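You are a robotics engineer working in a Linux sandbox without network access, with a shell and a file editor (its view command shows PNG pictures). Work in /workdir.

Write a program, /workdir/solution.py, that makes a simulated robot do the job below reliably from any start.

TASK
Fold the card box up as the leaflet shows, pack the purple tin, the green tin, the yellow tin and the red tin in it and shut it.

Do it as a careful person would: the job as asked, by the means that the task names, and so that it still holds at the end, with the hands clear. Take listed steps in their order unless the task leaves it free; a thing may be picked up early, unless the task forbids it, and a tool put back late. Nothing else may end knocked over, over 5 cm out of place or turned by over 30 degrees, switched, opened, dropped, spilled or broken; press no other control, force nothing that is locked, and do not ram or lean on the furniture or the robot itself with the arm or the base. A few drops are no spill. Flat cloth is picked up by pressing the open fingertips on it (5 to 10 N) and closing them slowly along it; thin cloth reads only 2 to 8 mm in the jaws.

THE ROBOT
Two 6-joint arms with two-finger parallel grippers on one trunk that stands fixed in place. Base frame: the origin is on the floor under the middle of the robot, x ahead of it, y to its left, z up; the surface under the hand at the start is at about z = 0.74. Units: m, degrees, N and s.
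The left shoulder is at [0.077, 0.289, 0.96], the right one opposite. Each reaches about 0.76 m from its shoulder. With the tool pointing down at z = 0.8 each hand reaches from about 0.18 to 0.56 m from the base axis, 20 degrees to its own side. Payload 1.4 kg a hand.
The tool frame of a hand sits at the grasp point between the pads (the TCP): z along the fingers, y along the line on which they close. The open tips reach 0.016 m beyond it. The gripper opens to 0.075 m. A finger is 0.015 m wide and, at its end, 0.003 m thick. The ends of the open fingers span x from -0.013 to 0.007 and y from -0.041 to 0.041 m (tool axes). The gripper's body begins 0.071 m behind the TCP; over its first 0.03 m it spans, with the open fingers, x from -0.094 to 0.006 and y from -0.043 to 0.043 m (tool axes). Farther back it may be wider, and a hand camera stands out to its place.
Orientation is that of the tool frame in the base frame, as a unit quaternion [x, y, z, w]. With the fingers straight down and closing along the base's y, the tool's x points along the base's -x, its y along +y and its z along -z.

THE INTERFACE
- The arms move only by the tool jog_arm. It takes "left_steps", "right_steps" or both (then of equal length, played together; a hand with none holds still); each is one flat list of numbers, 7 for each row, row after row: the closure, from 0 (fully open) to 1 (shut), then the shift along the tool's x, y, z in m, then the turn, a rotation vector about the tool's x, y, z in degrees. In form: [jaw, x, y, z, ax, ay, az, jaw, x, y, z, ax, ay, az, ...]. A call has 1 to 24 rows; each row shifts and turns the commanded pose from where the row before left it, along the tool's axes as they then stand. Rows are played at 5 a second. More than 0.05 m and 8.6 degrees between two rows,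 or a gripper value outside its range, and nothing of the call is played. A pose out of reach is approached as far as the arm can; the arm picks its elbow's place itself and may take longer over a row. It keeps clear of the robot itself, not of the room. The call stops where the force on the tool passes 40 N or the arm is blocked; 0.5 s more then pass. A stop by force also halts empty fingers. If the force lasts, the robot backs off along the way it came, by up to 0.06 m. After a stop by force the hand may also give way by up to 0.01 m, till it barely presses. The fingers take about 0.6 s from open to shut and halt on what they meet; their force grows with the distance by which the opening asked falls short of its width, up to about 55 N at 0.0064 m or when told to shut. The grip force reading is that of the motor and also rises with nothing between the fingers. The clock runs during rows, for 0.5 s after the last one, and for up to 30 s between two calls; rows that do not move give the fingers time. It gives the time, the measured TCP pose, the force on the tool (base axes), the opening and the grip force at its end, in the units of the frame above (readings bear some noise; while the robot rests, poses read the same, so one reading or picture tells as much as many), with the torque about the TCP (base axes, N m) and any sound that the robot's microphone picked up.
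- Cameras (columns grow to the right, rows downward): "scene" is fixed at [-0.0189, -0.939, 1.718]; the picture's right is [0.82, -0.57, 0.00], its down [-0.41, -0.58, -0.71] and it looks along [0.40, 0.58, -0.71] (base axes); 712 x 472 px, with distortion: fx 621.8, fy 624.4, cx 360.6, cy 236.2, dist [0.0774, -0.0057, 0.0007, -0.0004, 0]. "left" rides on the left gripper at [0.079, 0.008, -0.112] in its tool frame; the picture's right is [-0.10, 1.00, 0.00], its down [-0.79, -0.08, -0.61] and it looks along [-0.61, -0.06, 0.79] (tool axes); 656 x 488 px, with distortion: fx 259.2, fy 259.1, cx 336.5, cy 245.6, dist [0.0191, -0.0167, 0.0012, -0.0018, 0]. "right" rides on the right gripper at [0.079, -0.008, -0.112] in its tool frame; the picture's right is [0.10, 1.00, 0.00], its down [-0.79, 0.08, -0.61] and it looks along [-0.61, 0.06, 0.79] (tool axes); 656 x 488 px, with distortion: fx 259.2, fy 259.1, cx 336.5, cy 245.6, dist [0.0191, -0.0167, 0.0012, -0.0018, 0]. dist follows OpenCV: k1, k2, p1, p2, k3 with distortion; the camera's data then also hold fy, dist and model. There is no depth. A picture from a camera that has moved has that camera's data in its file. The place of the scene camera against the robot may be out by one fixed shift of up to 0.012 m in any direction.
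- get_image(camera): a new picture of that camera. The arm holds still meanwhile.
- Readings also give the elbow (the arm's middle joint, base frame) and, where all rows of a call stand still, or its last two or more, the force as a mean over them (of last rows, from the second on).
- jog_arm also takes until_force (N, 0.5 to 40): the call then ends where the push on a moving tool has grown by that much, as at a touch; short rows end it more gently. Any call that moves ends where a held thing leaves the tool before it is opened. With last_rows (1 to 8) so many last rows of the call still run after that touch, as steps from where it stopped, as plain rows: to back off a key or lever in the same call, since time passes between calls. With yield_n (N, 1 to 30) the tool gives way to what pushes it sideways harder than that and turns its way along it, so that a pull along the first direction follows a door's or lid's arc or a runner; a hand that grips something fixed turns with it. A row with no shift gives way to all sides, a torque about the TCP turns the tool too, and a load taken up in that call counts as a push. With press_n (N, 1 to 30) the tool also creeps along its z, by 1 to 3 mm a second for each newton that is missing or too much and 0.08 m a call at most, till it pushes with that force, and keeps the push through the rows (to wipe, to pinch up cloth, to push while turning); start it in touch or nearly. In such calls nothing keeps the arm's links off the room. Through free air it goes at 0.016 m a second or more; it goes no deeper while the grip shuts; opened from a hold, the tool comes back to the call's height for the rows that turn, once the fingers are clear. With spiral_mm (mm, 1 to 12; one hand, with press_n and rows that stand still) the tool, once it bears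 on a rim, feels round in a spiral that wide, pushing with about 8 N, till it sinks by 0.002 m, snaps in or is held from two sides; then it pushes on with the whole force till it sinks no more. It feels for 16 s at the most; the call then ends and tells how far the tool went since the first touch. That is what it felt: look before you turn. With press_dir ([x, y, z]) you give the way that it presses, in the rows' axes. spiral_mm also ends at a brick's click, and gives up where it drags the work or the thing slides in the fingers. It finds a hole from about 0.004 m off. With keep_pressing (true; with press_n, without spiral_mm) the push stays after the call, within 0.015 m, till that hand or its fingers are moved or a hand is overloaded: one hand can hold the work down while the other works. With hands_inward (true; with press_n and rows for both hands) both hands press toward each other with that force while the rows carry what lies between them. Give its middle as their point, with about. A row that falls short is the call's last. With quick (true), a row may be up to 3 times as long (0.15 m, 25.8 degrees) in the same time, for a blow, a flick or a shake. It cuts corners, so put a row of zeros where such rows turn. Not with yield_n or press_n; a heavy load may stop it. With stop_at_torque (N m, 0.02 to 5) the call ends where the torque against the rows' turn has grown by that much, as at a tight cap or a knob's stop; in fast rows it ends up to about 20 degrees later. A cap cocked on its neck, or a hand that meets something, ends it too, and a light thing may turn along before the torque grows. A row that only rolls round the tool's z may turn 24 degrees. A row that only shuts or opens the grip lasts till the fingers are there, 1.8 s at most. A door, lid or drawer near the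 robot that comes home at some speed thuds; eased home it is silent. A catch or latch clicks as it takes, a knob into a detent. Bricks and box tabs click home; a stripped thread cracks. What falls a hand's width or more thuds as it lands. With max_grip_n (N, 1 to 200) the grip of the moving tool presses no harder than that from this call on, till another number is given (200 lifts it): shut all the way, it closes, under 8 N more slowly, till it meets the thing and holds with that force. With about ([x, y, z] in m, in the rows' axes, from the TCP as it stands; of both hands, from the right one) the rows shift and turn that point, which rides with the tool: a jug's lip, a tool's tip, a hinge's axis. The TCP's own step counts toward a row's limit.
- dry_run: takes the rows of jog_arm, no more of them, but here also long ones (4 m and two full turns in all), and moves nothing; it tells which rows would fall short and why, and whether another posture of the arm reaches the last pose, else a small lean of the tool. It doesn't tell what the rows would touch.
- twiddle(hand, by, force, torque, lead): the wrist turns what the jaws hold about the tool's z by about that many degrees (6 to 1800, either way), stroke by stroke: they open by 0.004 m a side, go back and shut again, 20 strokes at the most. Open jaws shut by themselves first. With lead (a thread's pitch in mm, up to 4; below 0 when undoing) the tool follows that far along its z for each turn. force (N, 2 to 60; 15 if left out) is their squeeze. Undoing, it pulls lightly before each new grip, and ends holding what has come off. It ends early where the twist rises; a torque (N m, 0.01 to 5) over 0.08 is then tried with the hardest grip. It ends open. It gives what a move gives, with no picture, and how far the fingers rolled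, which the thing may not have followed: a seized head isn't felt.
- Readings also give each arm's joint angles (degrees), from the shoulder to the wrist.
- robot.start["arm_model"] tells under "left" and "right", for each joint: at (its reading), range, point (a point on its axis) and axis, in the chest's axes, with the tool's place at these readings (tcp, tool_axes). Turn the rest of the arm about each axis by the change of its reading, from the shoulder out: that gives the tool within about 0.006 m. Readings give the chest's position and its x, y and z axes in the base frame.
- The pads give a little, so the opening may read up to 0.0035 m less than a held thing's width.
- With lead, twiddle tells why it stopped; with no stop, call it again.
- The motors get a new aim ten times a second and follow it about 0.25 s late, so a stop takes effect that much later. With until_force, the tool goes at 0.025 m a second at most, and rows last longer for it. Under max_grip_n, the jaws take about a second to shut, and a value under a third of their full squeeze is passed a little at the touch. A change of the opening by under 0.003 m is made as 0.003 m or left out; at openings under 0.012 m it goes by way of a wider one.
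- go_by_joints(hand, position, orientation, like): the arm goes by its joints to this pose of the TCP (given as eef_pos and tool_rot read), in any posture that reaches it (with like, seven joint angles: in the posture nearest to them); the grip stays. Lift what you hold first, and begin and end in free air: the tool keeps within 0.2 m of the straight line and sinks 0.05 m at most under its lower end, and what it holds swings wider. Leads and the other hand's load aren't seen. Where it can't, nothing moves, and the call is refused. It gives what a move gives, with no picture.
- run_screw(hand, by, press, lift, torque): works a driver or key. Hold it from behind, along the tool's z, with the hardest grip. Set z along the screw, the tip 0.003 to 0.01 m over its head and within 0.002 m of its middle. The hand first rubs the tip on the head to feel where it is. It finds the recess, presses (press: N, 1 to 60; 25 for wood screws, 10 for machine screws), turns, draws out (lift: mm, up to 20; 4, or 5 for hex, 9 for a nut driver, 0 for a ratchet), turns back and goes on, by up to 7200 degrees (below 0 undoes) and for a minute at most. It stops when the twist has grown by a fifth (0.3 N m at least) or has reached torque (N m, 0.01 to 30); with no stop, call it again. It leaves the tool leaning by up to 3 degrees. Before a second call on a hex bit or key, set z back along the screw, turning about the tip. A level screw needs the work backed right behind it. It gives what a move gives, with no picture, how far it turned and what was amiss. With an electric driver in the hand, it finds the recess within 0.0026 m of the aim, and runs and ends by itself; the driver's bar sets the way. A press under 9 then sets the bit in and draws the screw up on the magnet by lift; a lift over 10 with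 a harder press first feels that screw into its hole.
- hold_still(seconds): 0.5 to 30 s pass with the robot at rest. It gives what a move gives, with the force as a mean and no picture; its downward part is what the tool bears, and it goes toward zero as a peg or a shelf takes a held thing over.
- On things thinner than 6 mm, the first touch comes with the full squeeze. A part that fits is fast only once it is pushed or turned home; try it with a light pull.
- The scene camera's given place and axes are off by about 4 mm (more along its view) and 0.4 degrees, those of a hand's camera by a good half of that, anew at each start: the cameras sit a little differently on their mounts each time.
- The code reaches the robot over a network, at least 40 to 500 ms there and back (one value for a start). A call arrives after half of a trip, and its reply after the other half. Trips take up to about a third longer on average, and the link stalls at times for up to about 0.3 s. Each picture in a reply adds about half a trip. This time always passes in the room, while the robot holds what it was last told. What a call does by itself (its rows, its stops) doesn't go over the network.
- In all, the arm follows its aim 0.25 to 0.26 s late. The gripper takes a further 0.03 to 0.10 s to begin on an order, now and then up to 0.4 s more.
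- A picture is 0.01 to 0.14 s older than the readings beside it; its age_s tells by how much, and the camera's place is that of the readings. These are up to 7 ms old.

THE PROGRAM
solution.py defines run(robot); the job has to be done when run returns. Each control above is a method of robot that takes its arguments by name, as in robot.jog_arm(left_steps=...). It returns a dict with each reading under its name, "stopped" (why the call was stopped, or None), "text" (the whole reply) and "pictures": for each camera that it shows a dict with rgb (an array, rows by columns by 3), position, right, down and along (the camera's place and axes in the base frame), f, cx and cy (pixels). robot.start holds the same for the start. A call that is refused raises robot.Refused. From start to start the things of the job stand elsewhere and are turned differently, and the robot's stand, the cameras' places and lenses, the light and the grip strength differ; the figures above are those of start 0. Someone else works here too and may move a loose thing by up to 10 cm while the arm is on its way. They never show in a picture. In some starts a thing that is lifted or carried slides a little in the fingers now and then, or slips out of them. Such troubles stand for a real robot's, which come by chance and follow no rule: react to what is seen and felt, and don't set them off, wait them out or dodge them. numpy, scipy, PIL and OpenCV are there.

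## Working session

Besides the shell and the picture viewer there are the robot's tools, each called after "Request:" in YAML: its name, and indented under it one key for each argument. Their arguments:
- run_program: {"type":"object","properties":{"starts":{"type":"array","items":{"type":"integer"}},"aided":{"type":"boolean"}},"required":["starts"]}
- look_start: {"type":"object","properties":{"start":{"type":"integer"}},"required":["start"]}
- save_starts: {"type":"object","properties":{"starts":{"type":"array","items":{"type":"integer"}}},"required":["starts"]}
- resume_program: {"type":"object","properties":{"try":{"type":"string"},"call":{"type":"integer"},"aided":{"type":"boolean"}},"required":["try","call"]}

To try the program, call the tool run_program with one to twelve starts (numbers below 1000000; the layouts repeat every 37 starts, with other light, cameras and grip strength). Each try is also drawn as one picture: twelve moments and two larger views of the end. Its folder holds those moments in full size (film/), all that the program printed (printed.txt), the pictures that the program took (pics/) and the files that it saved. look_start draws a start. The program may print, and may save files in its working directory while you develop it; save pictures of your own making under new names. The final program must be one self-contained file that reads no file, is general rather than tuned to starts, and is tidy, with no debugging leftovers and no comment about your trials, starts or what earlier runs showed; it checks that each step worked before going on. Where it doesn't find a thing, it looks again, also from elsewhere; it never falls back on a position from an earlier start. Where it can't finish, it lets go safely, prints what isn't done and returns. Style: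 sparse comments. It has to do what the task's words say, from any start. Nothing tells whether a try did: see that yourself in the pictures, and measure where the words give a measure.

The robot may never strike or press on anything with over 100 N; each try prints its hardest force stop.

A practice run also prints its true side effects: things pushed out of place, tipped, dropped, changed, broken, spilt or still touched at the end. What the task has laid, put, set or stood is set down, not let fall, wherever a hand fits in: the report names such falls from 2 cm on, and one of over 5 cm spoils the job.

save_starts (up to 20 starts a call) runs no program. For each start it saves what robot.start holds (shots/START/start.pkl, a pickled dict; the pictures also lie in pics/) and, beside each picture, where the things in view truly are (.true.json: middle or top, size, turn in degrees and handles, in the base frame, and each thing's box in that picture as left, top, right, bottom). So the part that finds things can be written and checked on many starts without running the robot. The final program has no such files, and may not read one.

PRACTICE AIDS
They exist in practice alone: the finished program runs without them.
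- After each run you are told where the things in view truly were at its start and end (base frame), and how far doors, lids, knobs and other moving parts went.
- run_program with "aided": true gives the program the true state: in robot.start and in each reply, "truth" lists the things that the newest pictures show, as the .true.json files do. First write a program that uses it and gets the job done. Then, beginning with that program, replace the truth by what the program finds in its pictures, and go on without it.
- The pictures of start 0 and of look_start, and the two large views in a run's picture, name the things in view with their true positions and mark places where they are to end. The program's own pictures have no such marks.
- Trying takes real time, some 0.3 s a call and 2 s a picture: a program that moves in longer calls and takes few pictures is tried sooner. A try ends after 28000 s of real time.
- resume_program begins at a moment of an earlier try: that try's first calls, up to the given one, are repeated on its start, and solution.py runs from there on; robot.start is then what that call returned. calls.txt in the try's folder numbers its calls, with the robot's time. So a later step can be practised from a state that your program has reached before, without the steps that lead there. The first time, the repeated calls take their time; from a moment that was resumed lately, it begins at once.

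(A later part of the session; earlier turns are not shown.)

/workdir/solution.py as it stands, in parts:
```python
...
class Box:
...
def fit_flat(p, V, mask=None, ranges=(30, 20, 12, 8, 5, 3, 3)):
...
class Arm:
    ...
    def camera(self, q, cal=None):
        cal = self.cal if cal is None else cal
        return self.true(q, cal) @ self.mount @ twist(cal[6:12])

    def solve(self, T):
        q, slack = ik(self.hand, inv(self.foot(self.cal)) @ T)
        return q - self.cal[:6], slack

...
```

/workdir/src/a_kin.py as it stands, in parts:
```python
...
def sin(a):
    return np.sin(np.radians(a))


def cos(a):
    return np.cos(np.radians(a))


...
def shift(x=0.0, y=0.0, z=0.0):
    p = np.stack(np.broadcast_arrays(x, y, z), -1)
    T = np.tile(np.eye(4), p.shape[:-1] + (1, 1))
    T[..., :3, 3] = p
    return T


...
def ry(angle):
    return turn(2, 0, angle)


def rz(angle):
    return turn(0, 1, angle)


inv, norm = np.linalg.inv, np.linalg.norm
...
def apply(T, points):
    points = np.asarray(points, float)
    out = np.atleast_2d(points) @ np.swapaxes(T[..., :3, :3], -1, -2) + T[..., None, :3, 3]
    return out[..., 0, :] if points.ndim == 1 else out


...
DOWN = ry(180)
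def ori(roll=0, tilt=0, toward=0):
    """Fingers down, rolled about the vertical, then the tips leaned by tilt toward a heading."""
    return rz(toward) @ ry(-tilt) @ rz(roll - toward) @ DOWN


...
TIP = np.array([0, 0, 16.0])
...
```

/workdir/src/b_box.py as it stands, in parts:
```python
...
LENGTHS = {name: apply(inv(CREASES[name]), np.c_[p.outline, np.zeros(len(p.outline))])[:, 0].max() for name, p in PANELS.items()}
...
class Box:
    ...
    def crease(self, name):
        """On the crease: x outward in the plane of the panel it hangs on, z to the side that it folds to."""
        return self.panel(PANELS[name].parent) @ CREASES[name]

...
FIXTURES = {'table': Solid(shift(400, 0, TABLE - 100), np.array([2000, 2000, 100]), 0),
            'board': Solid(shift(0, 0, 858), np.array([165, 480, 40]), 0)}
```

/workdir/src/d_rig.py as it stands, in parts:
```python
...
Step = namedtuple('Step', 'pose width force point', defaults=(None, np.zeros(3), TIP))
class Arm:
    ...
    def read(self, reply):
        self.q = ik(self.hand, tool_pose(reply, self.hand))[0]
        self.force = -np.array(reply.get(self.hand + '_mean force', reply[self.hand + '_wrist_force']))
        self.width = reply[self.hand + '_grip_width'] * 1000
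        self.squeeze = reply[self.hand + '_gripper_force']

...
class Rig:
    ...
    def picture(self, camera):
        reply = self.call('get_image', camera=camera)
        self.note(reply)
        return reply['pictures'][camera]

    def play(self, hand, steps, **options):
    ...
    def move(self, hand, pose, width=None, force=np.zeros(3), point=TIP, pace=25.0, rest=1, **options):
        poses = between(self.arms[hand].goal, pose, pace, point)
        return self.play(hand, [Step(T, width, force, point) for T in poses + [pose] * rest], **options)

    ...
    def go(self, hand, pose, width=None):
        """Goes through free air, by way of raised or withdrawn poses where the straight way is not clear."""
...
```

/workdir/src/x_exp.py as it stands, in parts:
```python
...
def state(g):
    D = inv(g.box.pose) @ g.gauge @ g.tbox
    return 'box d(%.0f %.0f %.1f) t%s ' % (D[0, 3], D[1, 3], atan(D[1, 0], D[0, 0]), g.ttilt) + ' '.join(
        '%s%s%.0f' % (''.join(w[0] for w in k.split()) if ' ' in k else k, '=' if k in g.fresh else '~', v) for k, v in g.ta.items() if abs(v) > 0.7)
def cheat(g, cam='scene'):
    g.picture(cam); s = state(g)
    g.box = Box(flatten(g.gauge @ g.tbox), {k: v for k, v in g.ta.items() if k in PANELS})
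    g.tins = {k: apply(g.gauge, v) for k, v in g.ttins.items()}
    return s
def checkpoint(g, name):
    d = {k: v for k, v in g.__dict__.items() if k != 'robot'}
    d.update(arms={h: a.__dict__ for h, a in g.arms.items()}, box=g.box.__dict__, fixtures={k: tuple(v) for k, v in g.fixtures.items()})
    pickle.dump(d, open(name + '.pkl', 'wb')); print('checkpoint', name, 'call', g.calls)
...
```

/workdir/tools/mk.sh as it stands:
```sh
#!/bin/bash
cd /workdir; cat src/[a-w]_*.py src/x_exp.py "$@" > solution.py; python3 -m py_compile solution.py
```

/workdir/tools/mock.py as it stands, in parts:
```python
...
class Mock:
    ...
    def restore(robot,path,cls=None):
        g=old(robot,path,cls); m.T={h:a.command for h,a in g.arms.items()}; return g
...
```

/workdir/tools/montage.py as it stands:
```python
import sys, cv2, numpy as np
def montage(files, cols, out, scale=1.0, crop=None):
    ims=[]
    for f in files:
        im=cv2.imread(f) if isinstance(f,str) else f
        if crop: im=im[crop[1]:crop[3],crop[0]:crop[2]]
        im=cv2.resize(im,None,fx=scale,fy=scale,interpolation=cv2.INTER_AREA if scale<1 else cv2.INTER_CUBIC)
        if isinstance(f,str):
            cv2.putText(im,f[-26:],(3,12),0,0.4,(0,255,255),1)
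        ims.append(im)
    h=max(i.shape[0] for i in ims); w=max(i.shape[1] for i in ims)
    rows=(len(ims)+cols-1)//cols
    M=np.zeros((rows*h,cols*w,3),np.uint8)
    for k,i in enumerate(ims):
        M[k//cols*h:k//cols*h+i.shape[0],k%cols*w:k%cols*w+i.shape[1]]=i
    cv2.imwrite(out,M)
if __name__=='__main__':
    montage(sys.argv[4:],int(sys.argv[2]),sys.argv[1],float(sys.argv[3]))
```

Request:
resume_program:
  try: "027_start1"
  call: 29
  aided: true

```text
start 1: the program ran to its end; ended at 135 s after 55 calls; force stops 10, the hardest at 47 N; side effects: tin box right side is still touched; picture: runs/030_start1/film.png
truly, at the start (base frame, m): card box middle [0.372, -0.068, 0.741], turned 170.0 degrees; purple tin middle [0.247, 0.244, 0.75], turned 68.0 degrees; card box inside top [0.372, -0.07, 0.743], turned 170.0 degrees; green tin middle [0.344, 0.269, 0.75], turned -8.0 degrees; yellow tin middle [0.422, 0.243, 0.75], turned -84.0 degrees; red tin middle [0.509, 0.229, 0.75], turned -97.0 degrees; card box right side middle [0.262, -0.049, 0.741], turned to 0.0 degrees (shut 90.0, open 0.0); card box right front ear middle [0.281, 0.061, 0.741], turned to -0.0 degrees (shut 90.0, open 0.0); card box front wall middle [0.392, 0.042, 0.741], turned to -0.0 degrees (shut 90.0, open 0.0); card box wall top middle [0.396, 0.071, 0.741], turned to -0.0 degrees (shut 90.0, open 0.0); card box right back ear middle [0.243, -0.16, 0.741], turned to 0.0 degrees (shut 90.0, open 0.0); card box inner wall middle [0.401, 0.099, 0.741], turned to -0.0 degrees (shut 90.0, open 0.0); card box back wall middle [0.353, -0.179, 0.741], turned to -0.0 degrees (shut 90.0, open 0.0); card box left side middle [0.483, -0.087, 0.741], turned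 to 0.0 degrees (shut 90.0, open 0.0); card box left front ear middle [0.502, 0.023, 0.741], turned to -0.0 degrees (shut 90.0, open 0.0); card box right lid wing middle [0.234, -0.27, 0.741], turned to 0.0 degrees (shut 90.0, open 0.0)
truly, at the end (base frame, m): card box middle [0.374, -0.073, 0.741], turned 170.0 degrees; purple tin middle [0.247, 0.244, 0.75], turned 68.0 degrees; card box inside top [0.374, -0.074, 0.743], turned 170.0 degrees; green tin middle [0.344, 0.269, 0.75], turned -8.0 degrees; yellow tin middle [0.422, 0.243, 0.75], turned -84.0 degrees; red tin middle [0.509, 0.229, 0.75], turned -97.0 degrees; card box right side middle [0.265, -0.054, 0.751], turned to 21.9 degrees (shut 90.0, open 0.0); card box right back ear middle [0.247, -0.164, 0.751], turned to 0.0 degrees (shut 90.0, open 0.0); card box right front ear middle [0.285, 0.057, 0.751], turned to 0.0 degrees (shut 90.0, open 0.0); card box back wall middle [0.355, -0.183, 0.742], turned to 0.0 degrees (shut 90.0, open 0.0); card box inner wall middle [0.403, 0.094, 0.742], turned to -0.0 degrees (shut 90.0, open 0.0); card box front wall middle [0.393, 0.038, 0.742], turned to 0.1 degrees (shut 90.0, open 0.0); card box wall top middle [0.398, 0.066, 0.742], turned to -0.0 degrees (shut 90.0, open 0.0); card box right lid wing middle [0.236, -0.275, 0.742], turned to 0.0 degrees (shut 90.0, open 0.0); card box left side middle [0.485, -0.092, 0.742], turned to 0.0 degrees (shut 90.0, open 0.0); card box lid middle [0.337, -0.289, 0.742], turned to -0.0 degrees (shut 90.0, open 0.0)
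truly, parts that move: card box right side turns from 90 (shut) to 0 (open) degrees: 0 at the start, 0 to 52 on the way, 21.9 at the end; card box right front ear turns from 90 (shut) to 0 (open) degrees: -0 at the start, -0 to -0 on the way, 0 at the end; card box front wall turns from 90 (shut) to 0 (open) degrees: -0 at the start, -0 to 0.1 on the way, 0.1 at the end; card box wall top turns from 90 (shut) to 0 (open) degrees: -0 at the start, -0 to -0 on the way, -0 at the end; card box right back ear turns from 90 (shut) to 0 (open) degrees: 0 at the start, 0 to 0 on the way, 0 at the end; card box inner wall turns from 90 (shut) to 0 (open) degrees: -0 at the start, -0 to -0 on the way, -0 at the end; card box back wall turns from 90 (shut) to 0 (open) degrees: -0 at the start, -0 to -0 on the way, 0 at the end; card box left side turns from 90 (shut) to 0 (open) degrees: 0 at the start, 0 to 0 on the way, 0 at the end
 box d(0 0 -0.0) t0 ns=44
30 w 65.1 f 10.9 Fz -38 [-15.8  27.9   2.3] b 30.1 box d(0 0 -0.1) t0 ns=52
STOP right stopped in row 2 (right hand): the force on the tool passed its limit at 44 N (the readings are from after the stop); the commanded pose is now the measured one
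back w 74.7 f 0.0 Fz -15 [-20.2  21.7   1.4] b 30.5 box d(0 0 -0.1) t0 ns=23
STOP right stopped in row 3 (right hand): the force on the tool passed its limit at 45 N (the readings are from after the stop); the commanded pose is now the measured one
STOP right stopped in row 4 (right hand): the force on the tool passed its limit at 47 N (the readings are from after the stop); the commanded pose is now the measured one
squeeze w 72.9 f 6.5 Fz -39 [-23.6  25.1   0.8] b -1.2 box d(-2 -2 0.6) t0 ns=23
STOP right stopped in row 4 (right hand): the force on the tool passed its limit at 45 N (the readings are from after the stop); the commanded pose is now the measured one
5 w 69.9 f 5.4 Fz -16 [-21.3  25.6   1. ] b 0.7 box d(-2 -2 0.6) t0 ns=27
STOP right stopped in row 4 (right hand): the force on the tool passed its limit at 46 N (the readings are from after the stop); the commanded pose is now the measured one
10 w 64.4 f 6.2 Fz -18 [-18.4  25.7   1. ] b 5.1 box d(-1 -3 0.6) t0 ns=35
STOP right stopped in row 4 (right hand): the force on the tool passed its limit at 46 N (the readings are from after the stop); the commanded pose is now the measured one
15 w 59.6 f 6.4 Fz -18 [-15.5  26.    1.1] b 10.7 box d(-0 -3 0.2) t0 ns=43
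STOP right stopped in row 3 (right hand): the force on the tool passed its limit at 44 N (the readings are from after the stop); the commanded pose is now the measured one
20 w 57.3 f 0.9 Fz -17 [-12.7  26.8   1.5] b 14.6 box d(1 -3 0.2) t0 ns=42
STOP right stopped in row 3 (right hand): the force on the tool passed its limit at 44 N (the readings are from after the stop); the commanded pose is now the measured one
25 w 51.8 f 4.1 Fz -14 [-6.9 27.1  2. ] b 19.8 box d(2 -4 0.1) t0 ns=45
STOP right stopped in row 4 (right hand): the force on the tool passed its limit at 42 N (the readings are from after the stop); the commanded pose is now the measured one
30 w 45.9 f 14.5 Fz -17 [-0.7 28.6  2. ] b 26.4 box d(5 -4 -0.1) t0 ns=45
STOP right stopped in row 4 (right hand): the force on the tool passed its limit at 45 N (the readings are from after the stop); the commanded pose is now the measured one
back w 53.6 f 0.1 Fz -15 [-2.5 28.7  1.5] b 29.3 box d(4 -4 0.0) t0 ns=22
```

```bash
cd /workdir; head -14 runs/030_start1/printed.txt | cut -c1-150
```

```text
squeeze w 71.4 f 7.2 Fz -35 [-21.2  22.5  -0.3] b -2.2 box d(0 -0 0.0) t0 
5 w 70.7 f 11.7 Fz -36 [-20.8  23.6  -0.3] b 4.8 box d(0 -0 0.0) t0 ns=10
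10 w 70.3 f 8.6 Fz -39 [-19.4  25.1  -0.6] b 9.4 box d(0 -0 0.0) t0 ns=16
15 w 69.6 f 10.1 Fz -37 [-18.4  25.3  -0.5] b 14.9 box d(0 -0 0.0) t0 ns=23
back w 75.1 f 0.2 Fz 1 [-17.2  18.2   5. ] b 0.7 box d(-1 -0 0.0) t0 ns=6
squeeze w 72.5 f 15.6 Fz -31 [-23.4  23.5  -0.6] b -0.7 box d(0 0 -0.0) t0 ns=7
5 w 71.8 f 11.8 Fz -38 [-23.1  24.4  -0.6] b 4.4 box d(0 0 -0.0) t0 ns=16
10 w 71.0 f 12.2 Fz -38 [-21.8  24.9  -0.3] b 10.1 box d(0 0 -0.0) t0 ns=24
15 w 69.9 f 6.8 Fz -36 [-20.7  25.4  -0.2] b 14.8 box d(0 0 -0.0) t0 ns=31
20 w 68.4 f 8.6 Fz -37 [-18.8  27.3   0.1] b 20.3 box d(0 0 -0.0) t0 ns=38
25 w 67.3 f 6.3 Fz -36 [-18.   27.4   1. ] b 24.7 box d(0 0 -0.0) t0 ns=44
30 w 65.1 f 10.9 Fz -38 [-15.8  27.9   2.3] b 30.1 box d(0 0 -0.1) t0 ns=52
STOP right stopped in row 2 (right hand): the force on the tool passed its limit at 44 N (the readings are from after the stop); the commanded pose is
back w 74.7 f 0.0 Fz -15 [-20.2  21.7   1.4] b 30.5 box d(0 0 -0.1) t0 ns=23
```

```bash
cd /workdir
cat > tmp/e10.py <<'EOF'
def stroke(g,hand,name,f,v,bmax,rest,over=0,cam='left'):
    r=g.arms[hand]; L=LENGTHS[name]; C=g.box.crease(name)
    def inner(w): return np.array([0,f*(w/2+1.5),16])
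    def outer(w): return np.array([0,-f*w/2,16])
    def pose(u,z,b,pt): return C@shift(u,v,z)@ry(-b)@rz(90*f)@DOWN@shift(*-pt)
    def at(pt): return apply(inv(C)@r.pose,pt)
    def log(tag):
        g.picture(cam); print(tag,'w %.1f f %.0f'%(r.width,r.squeeze),'Fz %.0f/%.0f'%(r.force[2],F[2]),at(inner(r.width)).round(),'b %.0f'%(-f*np.degrees(np.arcsin((inv(C)@r.pose)[2,1]))),state(g))
    b0=-3 if rest<3 else -1; u=L*cos(rest)+1.5*sin(rest)+2.5+(rest>30)*3
    T=pose(u,25+L*sin(rest),b0,outer(75))
    if norm((r.goal-T)[:3,3])>60: g.go(hand,T,75)
    else: g.move(hand,T,75)
    g.move(hand,pose(u,1 if rest<3 else 2,b0,outer(75)),force=[0,0,-2],point=outer(75),pace=8)
    P=at(inner(75)); F=np.array([0,0,-22.])
    g.move(hand,pose(P[0],1.5,b0+0.7,inner(75)),force=F,point=inner(75))
    def step(bs,ws=None,grip=12,width=0):
        F[2]+=np.clip(0.6*(-31-r.force[2]),-3,3); P=at(inner(r.width))
        ws=[r.width]*len(bs) if ws is None else ws
        return g.play(hand,[Step(pose(P[0],P[2],b,inner(w)),w if width is None else width,F.copy(),inner(w)) for b,w in zip(bs,ws)],max_grip_n=grip)
    if not over:
        step([b0+0.7]*4)
        for i,b in enumerate(np.arange(5,bmax+1,5)):
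            step([b-3.5,b-2,b-1,b],grip=11+i%2)
            if b%10==0: log(b)
        for i in range(2):
            step([b]*4,grip=13-i); log('more')
    else:
        step(np.linspace(0,bmax,8),np.linspace(75,68,8),200,None); log('lean'); b=bmax
        for w in over:
            step([b]*3,np.linspace(r.width,w,4)[1:],200,None); log(w)
    step(np.linspace(b,b,3),np.linspace(r.width,min(75,r.width+12),3),200,None)
    F[2]*=0.6; P=at(inner(r.width)); w=r.width
    g.play(hand,[Step(pose(P[0],P[2],b*(1-t),inner(w+(75-w)*t)),w+(75-w)*t,F*(1-t*t),inner(w+(75-w)*t)) for t in np.linspace(0,1,10)])
    g.move(hand,pose(P[0],30,0,inner(75))); log('back')
def run(robot):
    g=restore(robot,'027_start1/cal.pkl'); g.fixtures.update(FIXTURES)
    g.go('left',g.box.pose@shift(-90,220,110)@ori(-90,30,-90)@shift(*-TIP))
    name='near side'
    for k in range(4):
        cheat(g,'left'); rest=g.box.angles[name]
        if rest>45:
            checkpoint(g,'half')
            stroke(g,'right',name,-1,20,30,rest,over=(58,49,42,36,30,26)); break
        stroke(g,'right',name,-1,20,30,rest)
    checkpoint(g,'side')
EOF
tools/mk.sh tmp/e10.py; python3 tools/mock.py 1 2>&1 | tail -3
```

```text
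back w 75.0 f 0 Fz 0/-31 [-170.   21.   31.] b 0 box d(0 -0 -0.0) t0 
checkpoint side call 118
rows 364
```

Request:
resume_program:
  try: "027_start1"
  call: 29
  aided: true

```text
start 1: the program ran to its end; ended at 179 s after 89 calls; force stops 5, the hardest at 42 N; side effects: none; picture: runs/031_start1/film.png
truly, at the start (base frame, m): card box middle [0.372, -0.068, 0.741], turned 170.0 degrees; purple tin middle [0.247, 0.244, 0.75], turned 68.0 degrees; card box inside top [0.372, -0.07, 0.743], turned 170.0 degrees; green tin middle [0.344, 0.269, 0.75], turned -8.0 degrees; yellow tin middle [0.422, 0.243, 0.75], turned -84.0 degrees; red tin middle [0.509, 0.229, 0.75], turned -97.0 degrees; card box right side middle [0.262, -0.049, 0.741], turned to 0.0 degrees (shut 90.0, open 0.0); card box right front ear middle [0.281, 0.061, 0.741], turned to -0.0 degrees (shut 90.0, open 0.0); card box front wall middle [0.392, 0.042, 0.741], turned to -0.0 degrees (shut 90.0, open 0.0); card box wall top middle [0.396, 0.071, 0.741], turned to -0.0 degrees (shut 90.0, open 0.0); card box right back ear middle [0.243, -0.16, 0.741], turned to 0.0 degrees (shut 90.0, open 0.0); card box inner wall middle [0.401, 0.099, 0.741], turned to -0.0 degrees (shut 90.0, open 0.0); card box back wall middle [0.353, -0.179, 0.741], turned to -0.0 degrees (shut 90.0, open 0.0); card box left side middle [0.483, -0.087, 0.741], turned to 0.0 degrees (shut 90.0, open 0.0); card box left front ear middle [0.502, 0.023, 0.741], turned to -0.0 degrees (shut 90.0, open 0.0); card box right lid wing middle [0.234, -0.27, 0.741], turned to 0.0 degrees (shut 90.0, open 0.0)
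truly, at the end (base frame, m): card box middle [0.374, -0.069, 0.742], turned 170.0 degrees; purple tin middle [0.247, 0.244, 0.75], turned 68.0 degrees; card box inside top [0.374, -0.071, 0.743], turned 170.0 degrees; green tin middle [0.344, 0.269, 0.75], turned -8.0 degrees; yellow tin middle [0.422, 0.243, 0.75], turned -84.0 degrees; red tin middle [0.509, 0.229, 0.75], turned -97.0 degrees; card box right side middle [0.266, -0.05, 0.752], turned to 24.4 degrees (shut 90.0, open 0.0); card box right back ear middle [0.247, -0.16, 0.752], turned to 0.0 degrees (shut 90.0, open 0.0); card box right front ear middle [0.286, 0.061, 0.752], turned to 0.0 degrees (shut 90.0, open 0.0); card box back wall middle [0.355, -0.18, 0.742], turned to -0.0 degrees (shut 90.0, open 0.0); card box inner wall middle [0.404, 0.098, 0.742], turned to -0.0 degrees (shut 90.0, open 0.0); card box wall top middle [0.399, 0.07, 0.742], turned to -0.0 degrees (shut 90.0, open 0.0); card box front wall middle [0.394, 0.041, 0.742], turned to 0.6 degrees (shut 90.0, open 0.0); card box right lid wing middle [0.235, -0.271, 0.742], turned to 0.6 degrees (shut 90.0, open 0.0); card box lid middle [0.336, -0.285, 0.741], turned to 0.0 degrees (shut 90.0, open 0.0); card box left side middle [0.485, -0.089, 0.742], turned to 0.0 degrees (shut 90.0, open 0.0)
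truly, parts that move: card box right side turns from 90 (shut) to 0 (open) degrees: 0 at the start, 0 to 58.7 on the way, 24.4 at the end; card box right front ear turns from 90 (shut) to 0 (open) degrees: -0 at the start, -0 to 0.1 on the way, 0 at the end; card box front wall turns from 90 (shut) to 0 (open) degrees: -0 at the start, -0 to 1 on the way, 0.6 at the end; card box wall top turns from 90 (shut) to 0 (open) degrees: -0 at the start, -0 to -0 on the way, -0 at the end; card box right back ear turns from 90 (shut) to 0 (open) degrees: 0 at the start, 0 to 0 on the way, 0 at the end; card box inner wall turns from 90 (shut) to 0 (open) degrees: -0 at the start, -0 to -0 on the way, -0 at the end; card box back wall turns from 90 (shut) to 0 (open) degrees: -0 at the start, -0 to 0.1 on the way, -0 at the end; card box left side turns from 90 (shut) to 0 (open) degrees: 0 at the start, 0 to 0 on the way, 0 at the end
 0.0) t0 ns=30
30 w 60.7 f 4 Fz -26/-23 [-11.  24.   5.] b 30 box d(-1 -0 0.0) t0 ns=41
more w 48.8 f 6 Fz -24/-26 [ 4. 26.  5.] b 32 box d(-1 -0 0.0) t0 ns=33
more w 46.6 f 7 Fz -31/-29 [ 9. 26.  6.] b 30 box d(-1 -0 0.0) t0 ns=31
back w 73.3 f 0 Fz 1/-18 [ 9. 20. 27.] b -0 box d(-5 1 0.8) t0 ns=14
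10 w 68.8 f 10 Fz -31/-24 [-19.  25.  -1.] b 9 box d(-0 0 -0.0) t0 ns=28
20 w 57.7 f 9 Fz -32/-24 [-10.  26.   2.] b 21 box d(1 -1 -0.2) t0 ns=40
30 w 47.0 f 16 Fz -27/-24 [-0. 24.  5.] b 30 box d(4 -0 -0.6) t0 ns=43
more w 46.6 f 16 Fz -30/-27 [ 3. 26.  5.] b 31 box d(4 -0 -0.7) t0 ns=43
more w 46.6 f 16 Fz -30/-27 [ 3. 25.  5.] b 30 box d(4 -0 -0.7) t0 ns=43
STOP right stopped in row 2 (right hand): the force on the tool passed its limit at 40 N (the readings are from after the stop); the commanded pose is now the measured one
back w 75.1 f 0 Fz 1/-16 [ 1. 22. 23.] b -1 box d(4 -0 -0.7) t0 ns=16 front=1
STOP right stopped in row 3 (right hand): the force on the tool passed its limit at 42 N (the readings are from after the stop); the commanded pose is now the measured one
STOP right stopped in row 4 (right hand): the force on the tool passed its limit at 40 N (the readings are from after the stop); the commanded pose is now the measured one
10 w 71.4 f 0 Fz -17/-17 [-22.  23.   1.] b 7 box d(0 0 0.5) t0 ns=22 front=1
STOP right stopped in row 3 (right hand): the force on the tool passed its limit at 41 N (the readings are from after the stop); the commanded pose is now the measured one
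20 w 65.9 f 5 Fz -17/-19 [-17.  24.   1.] b 16 box d(0 0 0.5) t0 ns=35 front=1
30 w 48.1 f 5 Fz -31/-19 [ 1. 31.  1.] b 31 box d(5 -1 -0.1) t0 ns=40
more w 47.4 f 14 Fz -32/-19 [ 3. 30.  0.] b 30 box d(5 -1 -0.2) t0 ns=39
more w 47.4 f 14 Fz -32/-18 [ 3. 30.  0.] b 30 box d(5 -1 -0.3) t0 ns=38
back w 75.1 f 0 Fz 1/-10 [ 2. 26. 19.] b -1 box d(5 -1 -0.2) t0 ns=17
STOP right stopped in row 3 (right hand): the force on the tool passed its limit at 41 N (the readings are from after the stop); the commanded pose is now the measured one
10 w 68.1 f 9 Fz -39/-17 [-19.  31.  -3.] b 10 box d(0 -0 0.0) t0 ns=33
20 w 64.8 f 8 Fz -30/-12 [-18.  31.  -3.] b 20 box d(0 -0 0.0) t0 ns=48
30 w 53.3 f 5 Fz -30/-13 [-5. 31.  2.] b 32 box d(0 -0 0.1) t0 ns=58
more w 45.5 f 11 Fz -23/-13 [ 7. 31.  2.] b 32 box d(-1 -0 0.0) t0 ns=52
more w 45.5 f 11 Fz -31/-16 [ 8. 31.  2.] b 31 box d(-1 -0 0.0) t0 ns=50
back w 74.7 f 0 Fz 2/-10 [ 8. 27. 20.] b -0 box d(-2 -0 -0.1) t0 ns=24
checkpoint side call 118
```

```bash
cd /workdir; cat > tmp/stroke.py <<'EOF'
def stroke(g,hand,name,f,v,bmax,rest,over=0,cam='left',lat=6,grip=9):
    r=g.arms[hand]; L=LENGTHS[name]; C=g.box.crease(name); X=C[:3,:3]
    def inner(w): return np.array([0,f*(w/2+2.5),16])
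    def outer(w): return np.array([0,-f*w/2,16])
    def pose(u,z,b,pt): return C@shift(u,v,z)@ry(-b)@rz(90*f)@DOWN@shift(*-pt)
    def at(pt): return apply(inv(C)@r.pose,pt)
    def log(tag):
        g.picture(cam); print(tag,'w %.1f f %.0f'%(r.width,r.squeeze),'F',(X.T@r.force).round(),'/%.0f'%F[2],at(inner(r.width)).round(),'b %.0f'%(-f*np.degrees(np.arcsin((inv(C)@r.pose)[2,1]))),state(g)[4:])
    b0=-3 if rest<3 else -1; u=L*cos(rest)+1.5*sin(rest)+2.5+(rest>30)*3
    T=pose(u,25+L*sin(rest),b0,outer(75))
    if norm((r.goal-T)[:3,3])>60: g.go(hand,T,75)
    else: g.move(hand,T,75)
    g.move(hand,pose(u,1 if rest<3 else 2,b0,outer(75)),force=[0,0,-2],point=outer(75),pace=8)
    P=at(inner(75)); F=np.array([0,0,-22.])
    g.move(hand,pose(P[0],1.5,b0+0.7,inner(75)),force=F,point=inner(75),rest=3)
    F[2]+=np.clip(-29-r.force[2],-8,8); P=at(inner(75))
    def step(bs,ws=None,grip=12,width=0):
        ws=[r.width]*len(bs) if ws is None else ws
        return g.play(hand,[Step(pose(P[0],1.5,b,inner(w)),w if width is None else width,X@F,inner(w)) for b,w in zip(bs,ws)],max_grip_n=grip)
    if not over:
        step([b0+0.7]*4,grip=12); F[0]=-lat
        for i,b in enumerate(np.arange(5,bmax+1,5)):
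            step([b-3.5,b-2,b-1,b],grip=(grip+(3 if rest<3 and b<20 else 0))+i%2*0.5)
            if b%10==0: log(b)
        for i in range(2):
            step([b]*4,grip=grip+2-i); log('more')
    else:
        F[0]=-lat*0.5; step(np.linspace(0,bmax,8),np.linspace(75,68,8),200,None); log('lean'); b=bmax; F[0]=-lat
        for w in over:
            step([b]*3,np.linspace(r.width,w,4)[1:],200,None); log(w)
    F*=0.7; P=at(inner(r.width)); w=r.width
    g.play(hand,[Step(pose(P[0],1.5,b*min(1,1.3*(1-t)),inner(w+(75-w)*t)),w+(75-w)*t,X@(F*[(1-t)**2,0,1-t*t]),inner(w+(75-w)*t)) for t in np.linspace(0,1,12)],max_grip_n=200)
    g.move(hand,pose(P[0],30,0,inner(75))); log('back')
EOF
cat > tmp/e10.py <<'EOF'
def run(robot):
    g=restore(robot,'027_start1/cal.pkl'); g.fixtures.update(FIXTURES)
    g.go('left',g.box.pose@shift(-90,220,110)@ori(-90,30,-90)@shift(*-TIP))
    name='near side'
    for k in range(4):
        cheat(g,'left'); rest=g.box.angles[name]
        if rest>45:
            checkpoint(g,'half')
            stroke(g,'right',name,-1,20,30,rest,over=(58,49,42,36,30,26)); break
        stroke(g,'right',name,-1,20,30,rest)
    checkpoint(g,'side')
EOF
tools/mk.sh tmp/stroke.py tmp/e10.py; python3 tools/mock.py 1 2>&1 | tail -2
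```

```text
checkpoint side call 114
rows 288
```

Request:
resume_program:
  try: "027_start1"
  call: 29
  aided: true

```text
start 1: the program ran to its end; ended at 175 s after 85 calls; force stops 1, the hardest at 40 N; side effects: none; picture: runs/032_start1/film.png
truly, at the start (base frame, m): card box middle [0.372, -0.068, 0.741], turned 170.0 degrees; purple tin middle [0.247, 0.244, 0.75], turned 68.0 degrees; card box inside top [0.372, -0.07, 0.743], turned 170.0 degrees; green tin middle [0.344, 0.269, 0.75], turned -8.0 degrees; yellow tin middle [0.422, 0.243, 0.75], turned -84.0 degrees; red tin middle [0.509, 0.229, 0.75], turned -97.0 degrees; card box right side middle [0.262, -0.049, 0.741], turned to 0.0 degrees (shut 90.0, open 0.0); card box right front ear middle [0.281, 0.061, 0.741], turned to -0.0 degrees (shut 90.0, open 0.0); card box front wall middle [0.392, 0.042, 0.741], turned to -0.0 degrees (shut 90.0, open 0.0); card box wall top middle [0.396, 0.071, 0.741], turned to -0.0 degrees (shut 90.0, open 0.0); card box right back ear middle [0.243, -0.16, 0.741], turned to 0.0 degrees (shut 90.0, open 0.0); card box inner wall middle [0.401, 0.099, 0.741], turned to -0.0 degrees (shut 90.0, open 0.0); card box back wall middle [0.353, -0.179, 0.741], turned to -0.0 degrees (shut 90.0, open 0.0); card box left side middle [0.483, -0.087, 0.741], turned to 0.0 degrees (shut 90.0, open 0.0); card box left front ear middle [0.502, 0.023, 0.741], turned to -0.0 degrees (shut 90.0, open 0.0); card box right lid wing middle [0.234, -0.27, 0.741], turned to 0.0 degrees (shut 90.0, open 0.0)
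truly, at the end (base frame, m): card box middle [0.391, -0.072, 0.742], turned 172.0 degrees; purple tin middle [0.247, 0.244, 0.75], turned 68.0 degrees; card box inside top [0.391, -0.074, 0.743], turned 172.0 degrees; green tin middle [0.344, 0.269, 0.75], turned -8.0 degrees; yellow tin middle [0.422, 0.243, 0.75], turned -84.0 degrees; red tin middle [0.509, 0.229, 0.75], turned -97.0 degrees; card box right side middle [0.281, -0.055, 0.746], turned to 9.9 degrees (shut 90.0, open 0.0); card box right back ear middle [0.264, -0.166, 0.746], turned to 0.4 degrees (shut 90.0, open 0.0); card box right front ear middle [0.297, 0.056, 0.746], turned to 0.1 degrees (shut 90.0, open 0.0); card box back wall middle [0.375, -0.183, 0.742], turned to 0.0 degrees (shut 90.0, open 0.0); card box inner wall middle [0.416, 0.096, 0.742], turned to -0.0 degrees (shut 90.0, open 0.0); card box front wall middle [0.408, 0.039, 0.742], turned to 0.1 degrees (shut 90.0, open 0.0); card box wall top middle [0.412, 0.068, 0.742], turned to -0.0 degrees (shut 90.0, open 0.0); card box right lid wing middle [0.258, -0.277, 0.742], turned to 0.1 degrees (shut 90.0, open 0.0); card box left side middle [0.502, -0.088, 0.742], turned to 0.1 degrees (shut 90.0, open 0.0); card box lid middle [0.359, -0.289, 0.742], turned to -0.0 degrees (shut 90.0, open 0.0)
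truly, parts that move: card box right side turns from 90 (shut) to 0 (open) degrees: 0 at the start, 0 to 59.7 on the way, 9.9 at the end; card box right front ear turns from 90 (shut) to 0 (open) degrees: -0 at the start, -0 to 0.1 on the way, 0.1 at the end; card box front wall turns from 90 (shut) to 0 (open) degrees: -0 at the start, -0 to 0.1 on the way, 0.1 at the end; card box wall top turns from 90 (shut) to 0 (open) degrees: -0 at the start, -0 to -0 on the way, -0 at the end; card box right back ear turns from 90 (shut) to 0 (open) degrees: 0 at the start, 0 to 0.4 on the way, 0.4 at the end; card box inner wall turns from 90 (shut) to 0 (open) degrees: -0 at the start, -0 to -0 on the way, -0 at the end; card box back wall turns from 90 (shut) to 0 (open) degrees: -0 at the start, -0 to 0.1 on the way, 0 at the end; card box left side turns from 90 (shut) to 0 (open) degrees: 0 at the start, 0 to 0.1 on the way, 0.1 at the end
10 w 67.3 f 10 F [ -8.   2. -31.] /-21 [-18.  24.   3.] b 10 d(0 -0 0.0) t0 ns=16
20 w 65.9 f 5 F [ -7.   2. -29.] /-21 [-16.  26.   4.] b 20 d(0 -0 0.0) t0 ns=30
30 w 63.3 f 7 F [ -6.   0. -28.] /-21 [-15.  27.   6.] b 31 d(0 -0 0.0) t0 ns=43
more w 62.5 f 8 F [ -4.   2. -29.] /-21 [-14.  27.   6.] b 32 d(0 -0 0.0) t0 ns=43
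more w 62.5 f 8 F [ -6.   0. -28.] /-21 [-14.  27.   6.] b 31 d(0 -0 -0.1) t0 ns=43
back w 72.5 f 0 F [ 0. -0.  2.] /-15 [-16.  21.  29.] b -1 d(0 -0 -0.1) t0 ns=20
10 w 64.4 f 8 F [ -6.   3. -30.] /-23 [-21.  25.   3.] b 11 d(1 -1 0.1) t0 ns=38
20 w 57.3 f 6 F [ -7.   1. -28.] /-23 [-16.  27.   4.] b 22 d(2 -1 0.1) t0 ns=52
STOP right stopped in row 4 (right hand): the force on the tool passed its limit at 40 N (the readings are from after the stop); the commanded pose is now the measured one
30 w 47.4 f 1 F [ 1.  3. -5.] /-23 [-13.  24.   3.] b 31 d(7 -1 -0.1) t0 ns=59
more w 41.4 f 11 F [-11.  -0. -27.] /-23 [-6. 30. 10.] b 34 d(13 -2 0.0) t0 ns=56
more w 41.4 f 10 F [-10.   0. -29.] /-23 [-6. 30. 10.] b 35 d(13 -2 0.0) t0 ns=56
back w 75.1 f 0 F [-0. -0.  2.] /-16 [-13.  21.  23.] b -2 d(14 -1 0.1) t0 ns=27
10 w 11.8 f 0 F [ -3.   2. -26.] /-16 [-20.  28.   2.] b 8 d(1 -1 0.6) t0 ns=10
20 w 0.0 f 0 F [ -8.  -1. -21.] /-16 [-18.  29.   4.] b 22 d(1 -1 0.6) t0 ns=10
30 w 0.0 f 0 F [-11.  -3. -18.] /-16 [-18.  29.   6.] b 32 d(2 -1 0.7) t0 ns=10
more w 0.0 f 0 F [-10.  -2. -18.] /-16 [-18.  29.   6.] b 32 d(2 -1 0.6) t0 ns=10
more w 0.0 f 0 F [ -9.  -2. -18.] /-16 [-18.  29.   6.] b 32 d(2 -1 0.7) t0 ns=10
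back w 74.7 f 0 F [-0. -0.  2.] /-11 [-24.  20.  24.] b -2 d(2 -1 0.8) t0 ns=10
10 w 0.0 f 12 F [ -6.   1. -26.] /-16 [-17.  26.   2.] b 8 d(1 0 0.0) t0 ns=10
20 w 0.0 f 12 F [-10.   0. -21.] /-16 [-14.  28.   4.] b 23 d(1 0 0.0) t0 ns=10
30 w 0.0 f 12 F [ -9.  -2. -21.] /-16 [-16.  28.   6.] b 32 d(3 0 0.2) t0 ns=10
more w 0.0 f 12 F [ -9.  -1. -21.] /-16 [-16.  28.   6.] b 32 d(3 0 0.2) t0 ns=10
more w 0.0 f 11 F [ -9.  -1. -21.] /-16 [-16.  28.   6.] b 32 d(3 0 0.2) t0 ns=10
back w 75.1 f 0 F [-0. -1.  1.] /-11 [-23.  20.  23.] b -2 d(3 0 0.7) t0 ns=10
checkpoint side call 114
```

```bash
cd /workdir
python3 - <<'EOF'
p='/workdir/tmp/stroke.py'; s=open(p).read()
s=s.replace("+2.5+(rest>30)*3","+2.5+(rest>8)*3").replace("np.clip(-29-r.force[2],-8,8)","np.clip(-30-r.force[2],-8,8)")
s=s.replace("step([b0+0.7]*4,grip=12); F[0]=-lat","step([b0+0.7]*5,grip=12 if rest<3 else grip+0.2); F[0]=-lat")
s=s.replace("grip=(grip+(3 if rest<3 and b<20 else 0))+i%2*0.5","grip=grip+i%2*0.5").replace("step([b]*4,grip=grip+2-i); log('more')","step([b]*8,grip=grip+0.7+0.1*i); log('more')").replace("if b%10==0: log(b)","if b%10==5 and b>10: log(b)")
open(p,'w').write(s)
EOF
cat > tmp/e10.py <<'EOF'
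def run(robot):
    g=restore(robot,'027_start1/cal.pkl'); g.fixtures.update(FIXTURES)
    for name,f in (('far wing',1),):
      for k in range(4):
        cheat(g,'scene'); cheat(g,'right'); rest=g.box.angles[name]
        if rest>50:
            checkpoint(g,'half')
            stroke(g,'right',name,f,0,35,rest,over=(58,49,42,36,30,24,18,12),cam='right',lat=4); break
        stroke(g,'right',name,f,0,35,rest,cam='right',lat=3,grip=7)
    checkpoint(g,'side')
EOF
tools/mk.sh tmp/stroke.py tmp/e10.py; python3 tools/mock.py 1 2>&1 | tail -2
```

```text
checkpoint side call 121
rows 332
```

Request:
resume_program:
  try: "027_start1"
  call: 29
  aided: true

```text
start 1: the program ran to its end; ended at 182 s after 92 calls; force stops 0; side effects: none; picture: runs/033_start1/film.png
truly, at the start (base frame, m): card box middle [0.372, -0.068, 0.741], turned 170.0 degrees; purple tin middle [0.247, 0.244, 0.75], turned 68.0 degrees; card box inside top [0.372, -0.07, 0.743], turned 170.0 degrees; green tin middle [0.344, 0.269, 0.75], turned -8.0 degrees; yellow tin middle [0.422, 0.243, 0.75], turned -84.0 degrees; red tin middle [0.509, 0.229, 0.75], turned -97.0 degrees; card box right side middle [0.262, -0.049, 0.741], turned to 0.0 degrees (shut 90.0, open 0.0); card box right front ear middle [0.281, 0.061, 0.741], turned to -0.0 degrees (shut 90.0, open 0.0); card box front wall middle [0.392, 0.042, 0.741], turned to -0.0 degrees (shut 90.0, open 0.0); card box wall top middle [0.396, 0.071, 0.741], turned to -0.0 degrees (shut 90.0, open 0.0); card box right back ear middle [0.243, -0.16, 0.741], turned to 0.0 degrees (shut 90.0, open 0.0); card box inner wall middle [0.401, 0.099, 0.741], turned to -0.0 degrees (shut 90.0, open 0.0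); card box back wall middle [0.353, -0.179, 0.741], turned to -0.0 degrees (shut 90.0, open 0.0); card box left side middle [0.483, -0.087, 0.741], turned to 0.0 degrees (shut 90.0, open 0.0); card box left front ear middle [0.502, 0.023, 0.741], turned to -0.0 degrees (shut 90.0, open 0.0); card box right lid wing middle [0.234, -0.27, 0.741], turned to 0.0 degrees (shut 90.0, open 0.0)
truly, at the end (base frame, m): card box middle [0.35, -0.06, 0.742], turned 169.0 degrees; purple tin middle [0.247, 0.244, 0.75], turned 68.0 degrees; card box inside top [0.35, -0.062, 0.743], turned 169.0 degrees; green tin middle [0.344, 0.269, 0.75], turned -8.0 degrees; yellow tin middle [0.422, 0.243, 0.75], turned -84.0 degrees; red tin middle [0.509, 0.229, 0.75], turned -97.0 degrees; card box left lid wing middle [0.406, -0.299, 0.742], turned to 1.0 degrees (shut 90.0, open 0.0); card box lid middle [0.307, -0.275, 0.741], turned to 0.0 degrees (shut 90.0, open 0.0); card box left back ear middle [0.438, -0.192, 0.742], turned to -0.0 degrees (shut 90.0, open 0.0); card box lid flap middle [0.287, -0.376, 0.742], turned to 0.1 degrees (shut 90.0, open 0.0); card box back wall middle [0.328, -0.171, 0.742], turned to -0.1 degrees (shut 90.0, open 0.0); card box right lid wing middle [0.207, -0.259, 0.742], turned to 0.0 degrees (shut 90.0, open 0.0); card box left side middle [0.46, -0.082, 0.742], turned to 0.0 degrees (shut 90.0, open 0.0); card box right back ear middle [0.218, -0.148, 0.742], turned to -0.0 degrees (shut 90.0, open 0.0); card box right side middle [0.24, -0.039, 0.742], turned to 0.0 degrees (shut 90.0, open 0.0); card box inner wall middle [0.383, 0.106, 0.741], turned to -0.0 degrees (shut 90.0, open 0.0)
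truly, parts that move: card box right side turns from 90 (shut) to 0 (open) degrees: 0 at the start, 0 to 0 on the way, 0 at the end; card box right front ear turns from 90 (shut) to 0 (open) degrees: -0 at the start, -0 to -0 on the way, -0 at the end; card box front wall turns from 90 (shut) to 0 (open) degrees: -0 at the start, -0 to -0 on the way, -0 at the end; card box wall top turns from 90 (shut) to 0 (open) degrees: -0 at the start, -0 to -0 on the way, -0 at the end; card box right back ear turns from 90 (shut) to 0 (open) degrees: 0 at the start, 0 to 0 on the way, -0 at the end; card box inner wall turns from 90 (shut) to 0 (open) degrees: -0 at the start, -0 to -0 on the way, -0 at the end; card box back wall turns from 90 (shut) to 0 (open) degrees: -0 at the start, -0.1 to -0 on the way, -0.1 at the end; card box left side turns from 90 (shut) to 0 (open) degrees: 0 at the start, 0 to 0 on the way, 0 at the end
15 w 0.0 f 0 F [ -9.   1. -17.] /-22 [-24.   4.   3.] b 18 d(-6 1 -0.1) t0 
25 w 0.0 f 0 F [ -9.   0. -18.] /-22 [-33.   5.   1.] b 26 d(-13 2 -0.8) t0 
35 w 0.0 f 0 F [ -9.  -0. -20.] /-22 [-36.   6.   2.] b 36 d(-13 2 -0.8) t0 
more w 0.0 f 0 F [ -7.  -1. -20.] /-22 [-36.   6.   2.] b 36 d(-13 2 -0.8) t0 
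more w 0.0 f 0 F [ -7.  -1. -20.] /-22 [-36.   6.   2.] b 36 d(-13 2 -0.8) t0 
back w 74.7 f 0 F [-1. -1.  0.] /-16 [-35.  -1.  30.] b 0 d(-13 2 -0.8) t0 
15 w 0.0 f 13 F [ -9.   1. -17.] /-22 [-29.   3.   3.] b 17 d(-8 1 -0.2) t0 
25 w 0.0 f 13 F [ -8.   1. -17.] /-22 [-32.   5.   2.] b 26 d(-11 2 -0.3) t0 
35 w 0.0 f 12 F [ -6.  -1. -22.] /-22 [-36.   5.   2.] b 35 d(-13 2 -0.4) t0 
more w 0.0 f 13 F [ -5.  -0. -22.] /-22 [-36.   5.   2.] b 35 d(-13 2 -0.4) t0 
more w 0.0 f 13 F [ -5.  -0. -22.] /-22 [-36.   5.   2.] b 36 d(-13 2 -0.4) t0 
back w 74.4 f 0 F [-0. -0.  1.] /-15 [-37.  -1.  29.] b -0 d(-12 2 -0.3) t0 
15 w 22.6 f 0 F [ -1.  -2. -27.] /-26 [-34.  -0.   1.] b 12 d(0 0 -0.0) t0 
25 w 0.0 f 0 F [ -8.   1. -22.] /-26 [-32.   3.   1.] b 26 d(0 0 -0.0) t0 
35 w 0.0 f 0 F [ -6.  -1. -27.] /-26 [-32.   4.   3.] b 35 d(0 0 0.0) t0 
more w 0.0 f 0 F [ -6.   0. -26.] /-26 [-32.   4.   3.] b 35 d(0 0 0.0) t0 
more w 0.0 f 0 F [ -6.   0. -26.] /-26 [-32.   4.   3.] b 35 d(0 0 0.0) t0 
back w 74.4 f 0 F [ 0. -1.  1.] /-18 [-31.  -0.  28.] b -0 d(0 0 0.0) t0 
15 w 12.6 f 0 F [  0.  -3. -28.] /-28 [-33.   1.  -1.] b 12 d(1 0 0.0) t0 fw=1
25 w 0.0 f 1 F [ -7.   1. -22.] /-28 [-30.   5.   1.] b 26 d(1 0 0.0) t0 fw=1
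35 w 0.0 f 1 F [ -7.  -1. -28.] /-28 [-30.   7.   3.] b 35 d(1 0 0.0) t0 fw=1
more w 0.0 f 0 F [ -5.  -1. -29.] /-28 [-30.   7.   3.] b 36 d(1 0 0.0) t0 fw=1
more w 0.0 f 1 F [ -5.  -1. -29.] /-28 [-30.   7.   3.] b 36 d(1 0 0.0) t0 fw=1
back w 74.7 f 0 F [-0. -0.  2.] /-19 [-28.  -0.  27.] b -0 d(1 0 0.1) t0 fw=1
checkpoint side call 121
```

```bash
cd /workdir; ls runs/033_start1/pics | head -30; python3 - <<'EOF'
import sys,glob; sys.path.insert(0,'tools')
from montage import montage
f=sorted(glob.glob('runs/033_start1/pics/*right.png'))
montage([f[i] for i in (1,6,7,15)],2,'tmp/m.png',0.9)
EOF
```

```text
039_scene.json
039_scene.png
040_scene.json
040_scene.png
041_right.json
041_right.png
051_right.json
051_right.png
055_right.json
055_right.png
058_right.json
058_right.png
061_right.json
061_right.png
063_right.json
063_right.png
067_right.json
067_right.png
068_scene.json
068_scene.png
069_right.json
069_right.png
078_right.json
078_right.png
082_right.json
082_right.png
086_right.json
086_right.png
088_right.json
088_right.png
```

View /workdir/tmp/m.png

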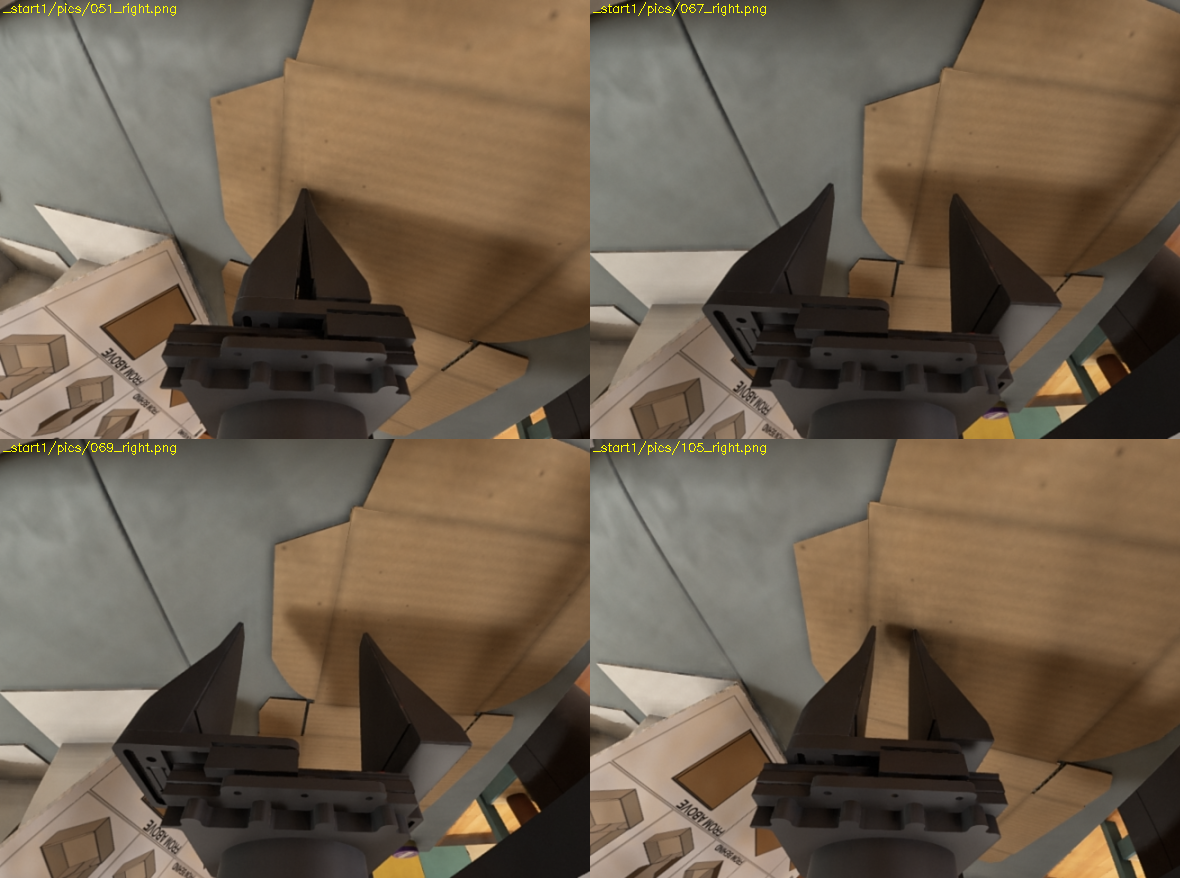

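```bash
cd /workdir; cat >> src/x_exp.py <<'EOF'
def local(g, h):
    a = g.arms[h]; f = fit_flat(g.picture(h), inv(a.camera(a.links)) @ g.box.pose)
    return (a.camera(a.links) @ f[0], f[1]) if f else (None, 0)
EOF
cat > tmp/e12.py <<'EOF'
def run(robot):
    g=restore(robot,'027_start1/cal.pkl'); g.fixtures.update(FIXTURES); hand='right'
    for name,f in (('far wing',1),('far wing',-1),('near wing',-1),('tuck',-1)):
        r=g.arms[hand]; L=LENGTHS[name]; C=g.box.crease(name); v=0
        def inner(w): return np.array([0,f*(w/2+1.5),16])
        def outer(w): return np.array([0,-f*w/2,16])
        def pose(u,z,b,pt): return C@shift(u,v,z)@ry(-b)@rz(90*f)@DOWN@shift(*-pt)
        def log(tag):
            B,n=local(g,hand); M=inv(C)@r.pose; S=inv(Box(B).crease(name))@r.pose
            print(tag,'w %.1f Fz %.0f'%(r.width,r.force[2]),*['%s o%s i%s b %.1f g %.1f'%(k,apply(T,outer(r.width))[[0,2]].round(1),apply(T,inner(r.width))[[0,2]].round(1),-f*np.degrees(np.arcsin(T[2,1])),np.degrees(np.arcsin(T[2,0]))) for k,T in (('model',M),('seen',S))],n)
        print(name,f)
        g.go(hand,pose(L+2.5,25,-3,outer(75)),75); log('hover')
        g.move(hand,pose(L+2.5,1,-3,outer(75)),force=[0,0,-2],point=outer(75),pace=8); log('down')
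        P=apply(inv(C)@r.pose,inner(75))
        g.move(hand,pose(P[0],1.5,-2.3,inner(75)),force=[0,0,-24],point=inner(75),rest=3); log('press')
        g.move(hand,pose(L+2.5,25,-3,outer(75)))
EOF
tools/mk.sh tmp/e12.py; python3 - <<'EOF'
import sys; sys.path.insert(0,'/workdir')
from solution import *
g=restore(None,'027_start1/cal.pkl')
for name,f in (('far wing',1),('far wing',-1),('near wing',-1),('tuck',-1),('tuck',1)):
    print(g.arms['right'].solve(g.box.crease(name)@shift(10,0,10)@rz(90*f)@DOWN))
EOF
```

```text
(array([  5.65354862,  37.98048278, 110.11067176,  29.52618617,
         1.146899  , -76.53454502]), np.float64(173.63760045803804))
(array([ -8.4116414 ,  36.37253741, 113.53470942,  27.8925655 ,
         1.17375727,  89.39911283]), np.float64(185.32049644059123))
(array([ 19.89327137,  12.78819688, 154.32389236,  10.31948549,
         1.1657001 , -62.2936292 ]), np.float64(343.9370266219627))
(array([-16.54604787,  17.18308726, 148.16531733,  12.55213997,
         1.20937556, 171.26416158]), np.float64(318.0966456835374))
(array([-14.38858439,  29.59602447, 126.34803269,  21.93027904,
         1.19854015,  -6.57824298]), np.float64(231.56462219148762))
```

```bash
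cd /workdir; sed -i "s/('tuck',-1))/('tuck',1))/" tmp/e12.py; tools/mk.sh tmp/e12.py
```

```text
(no output)
```

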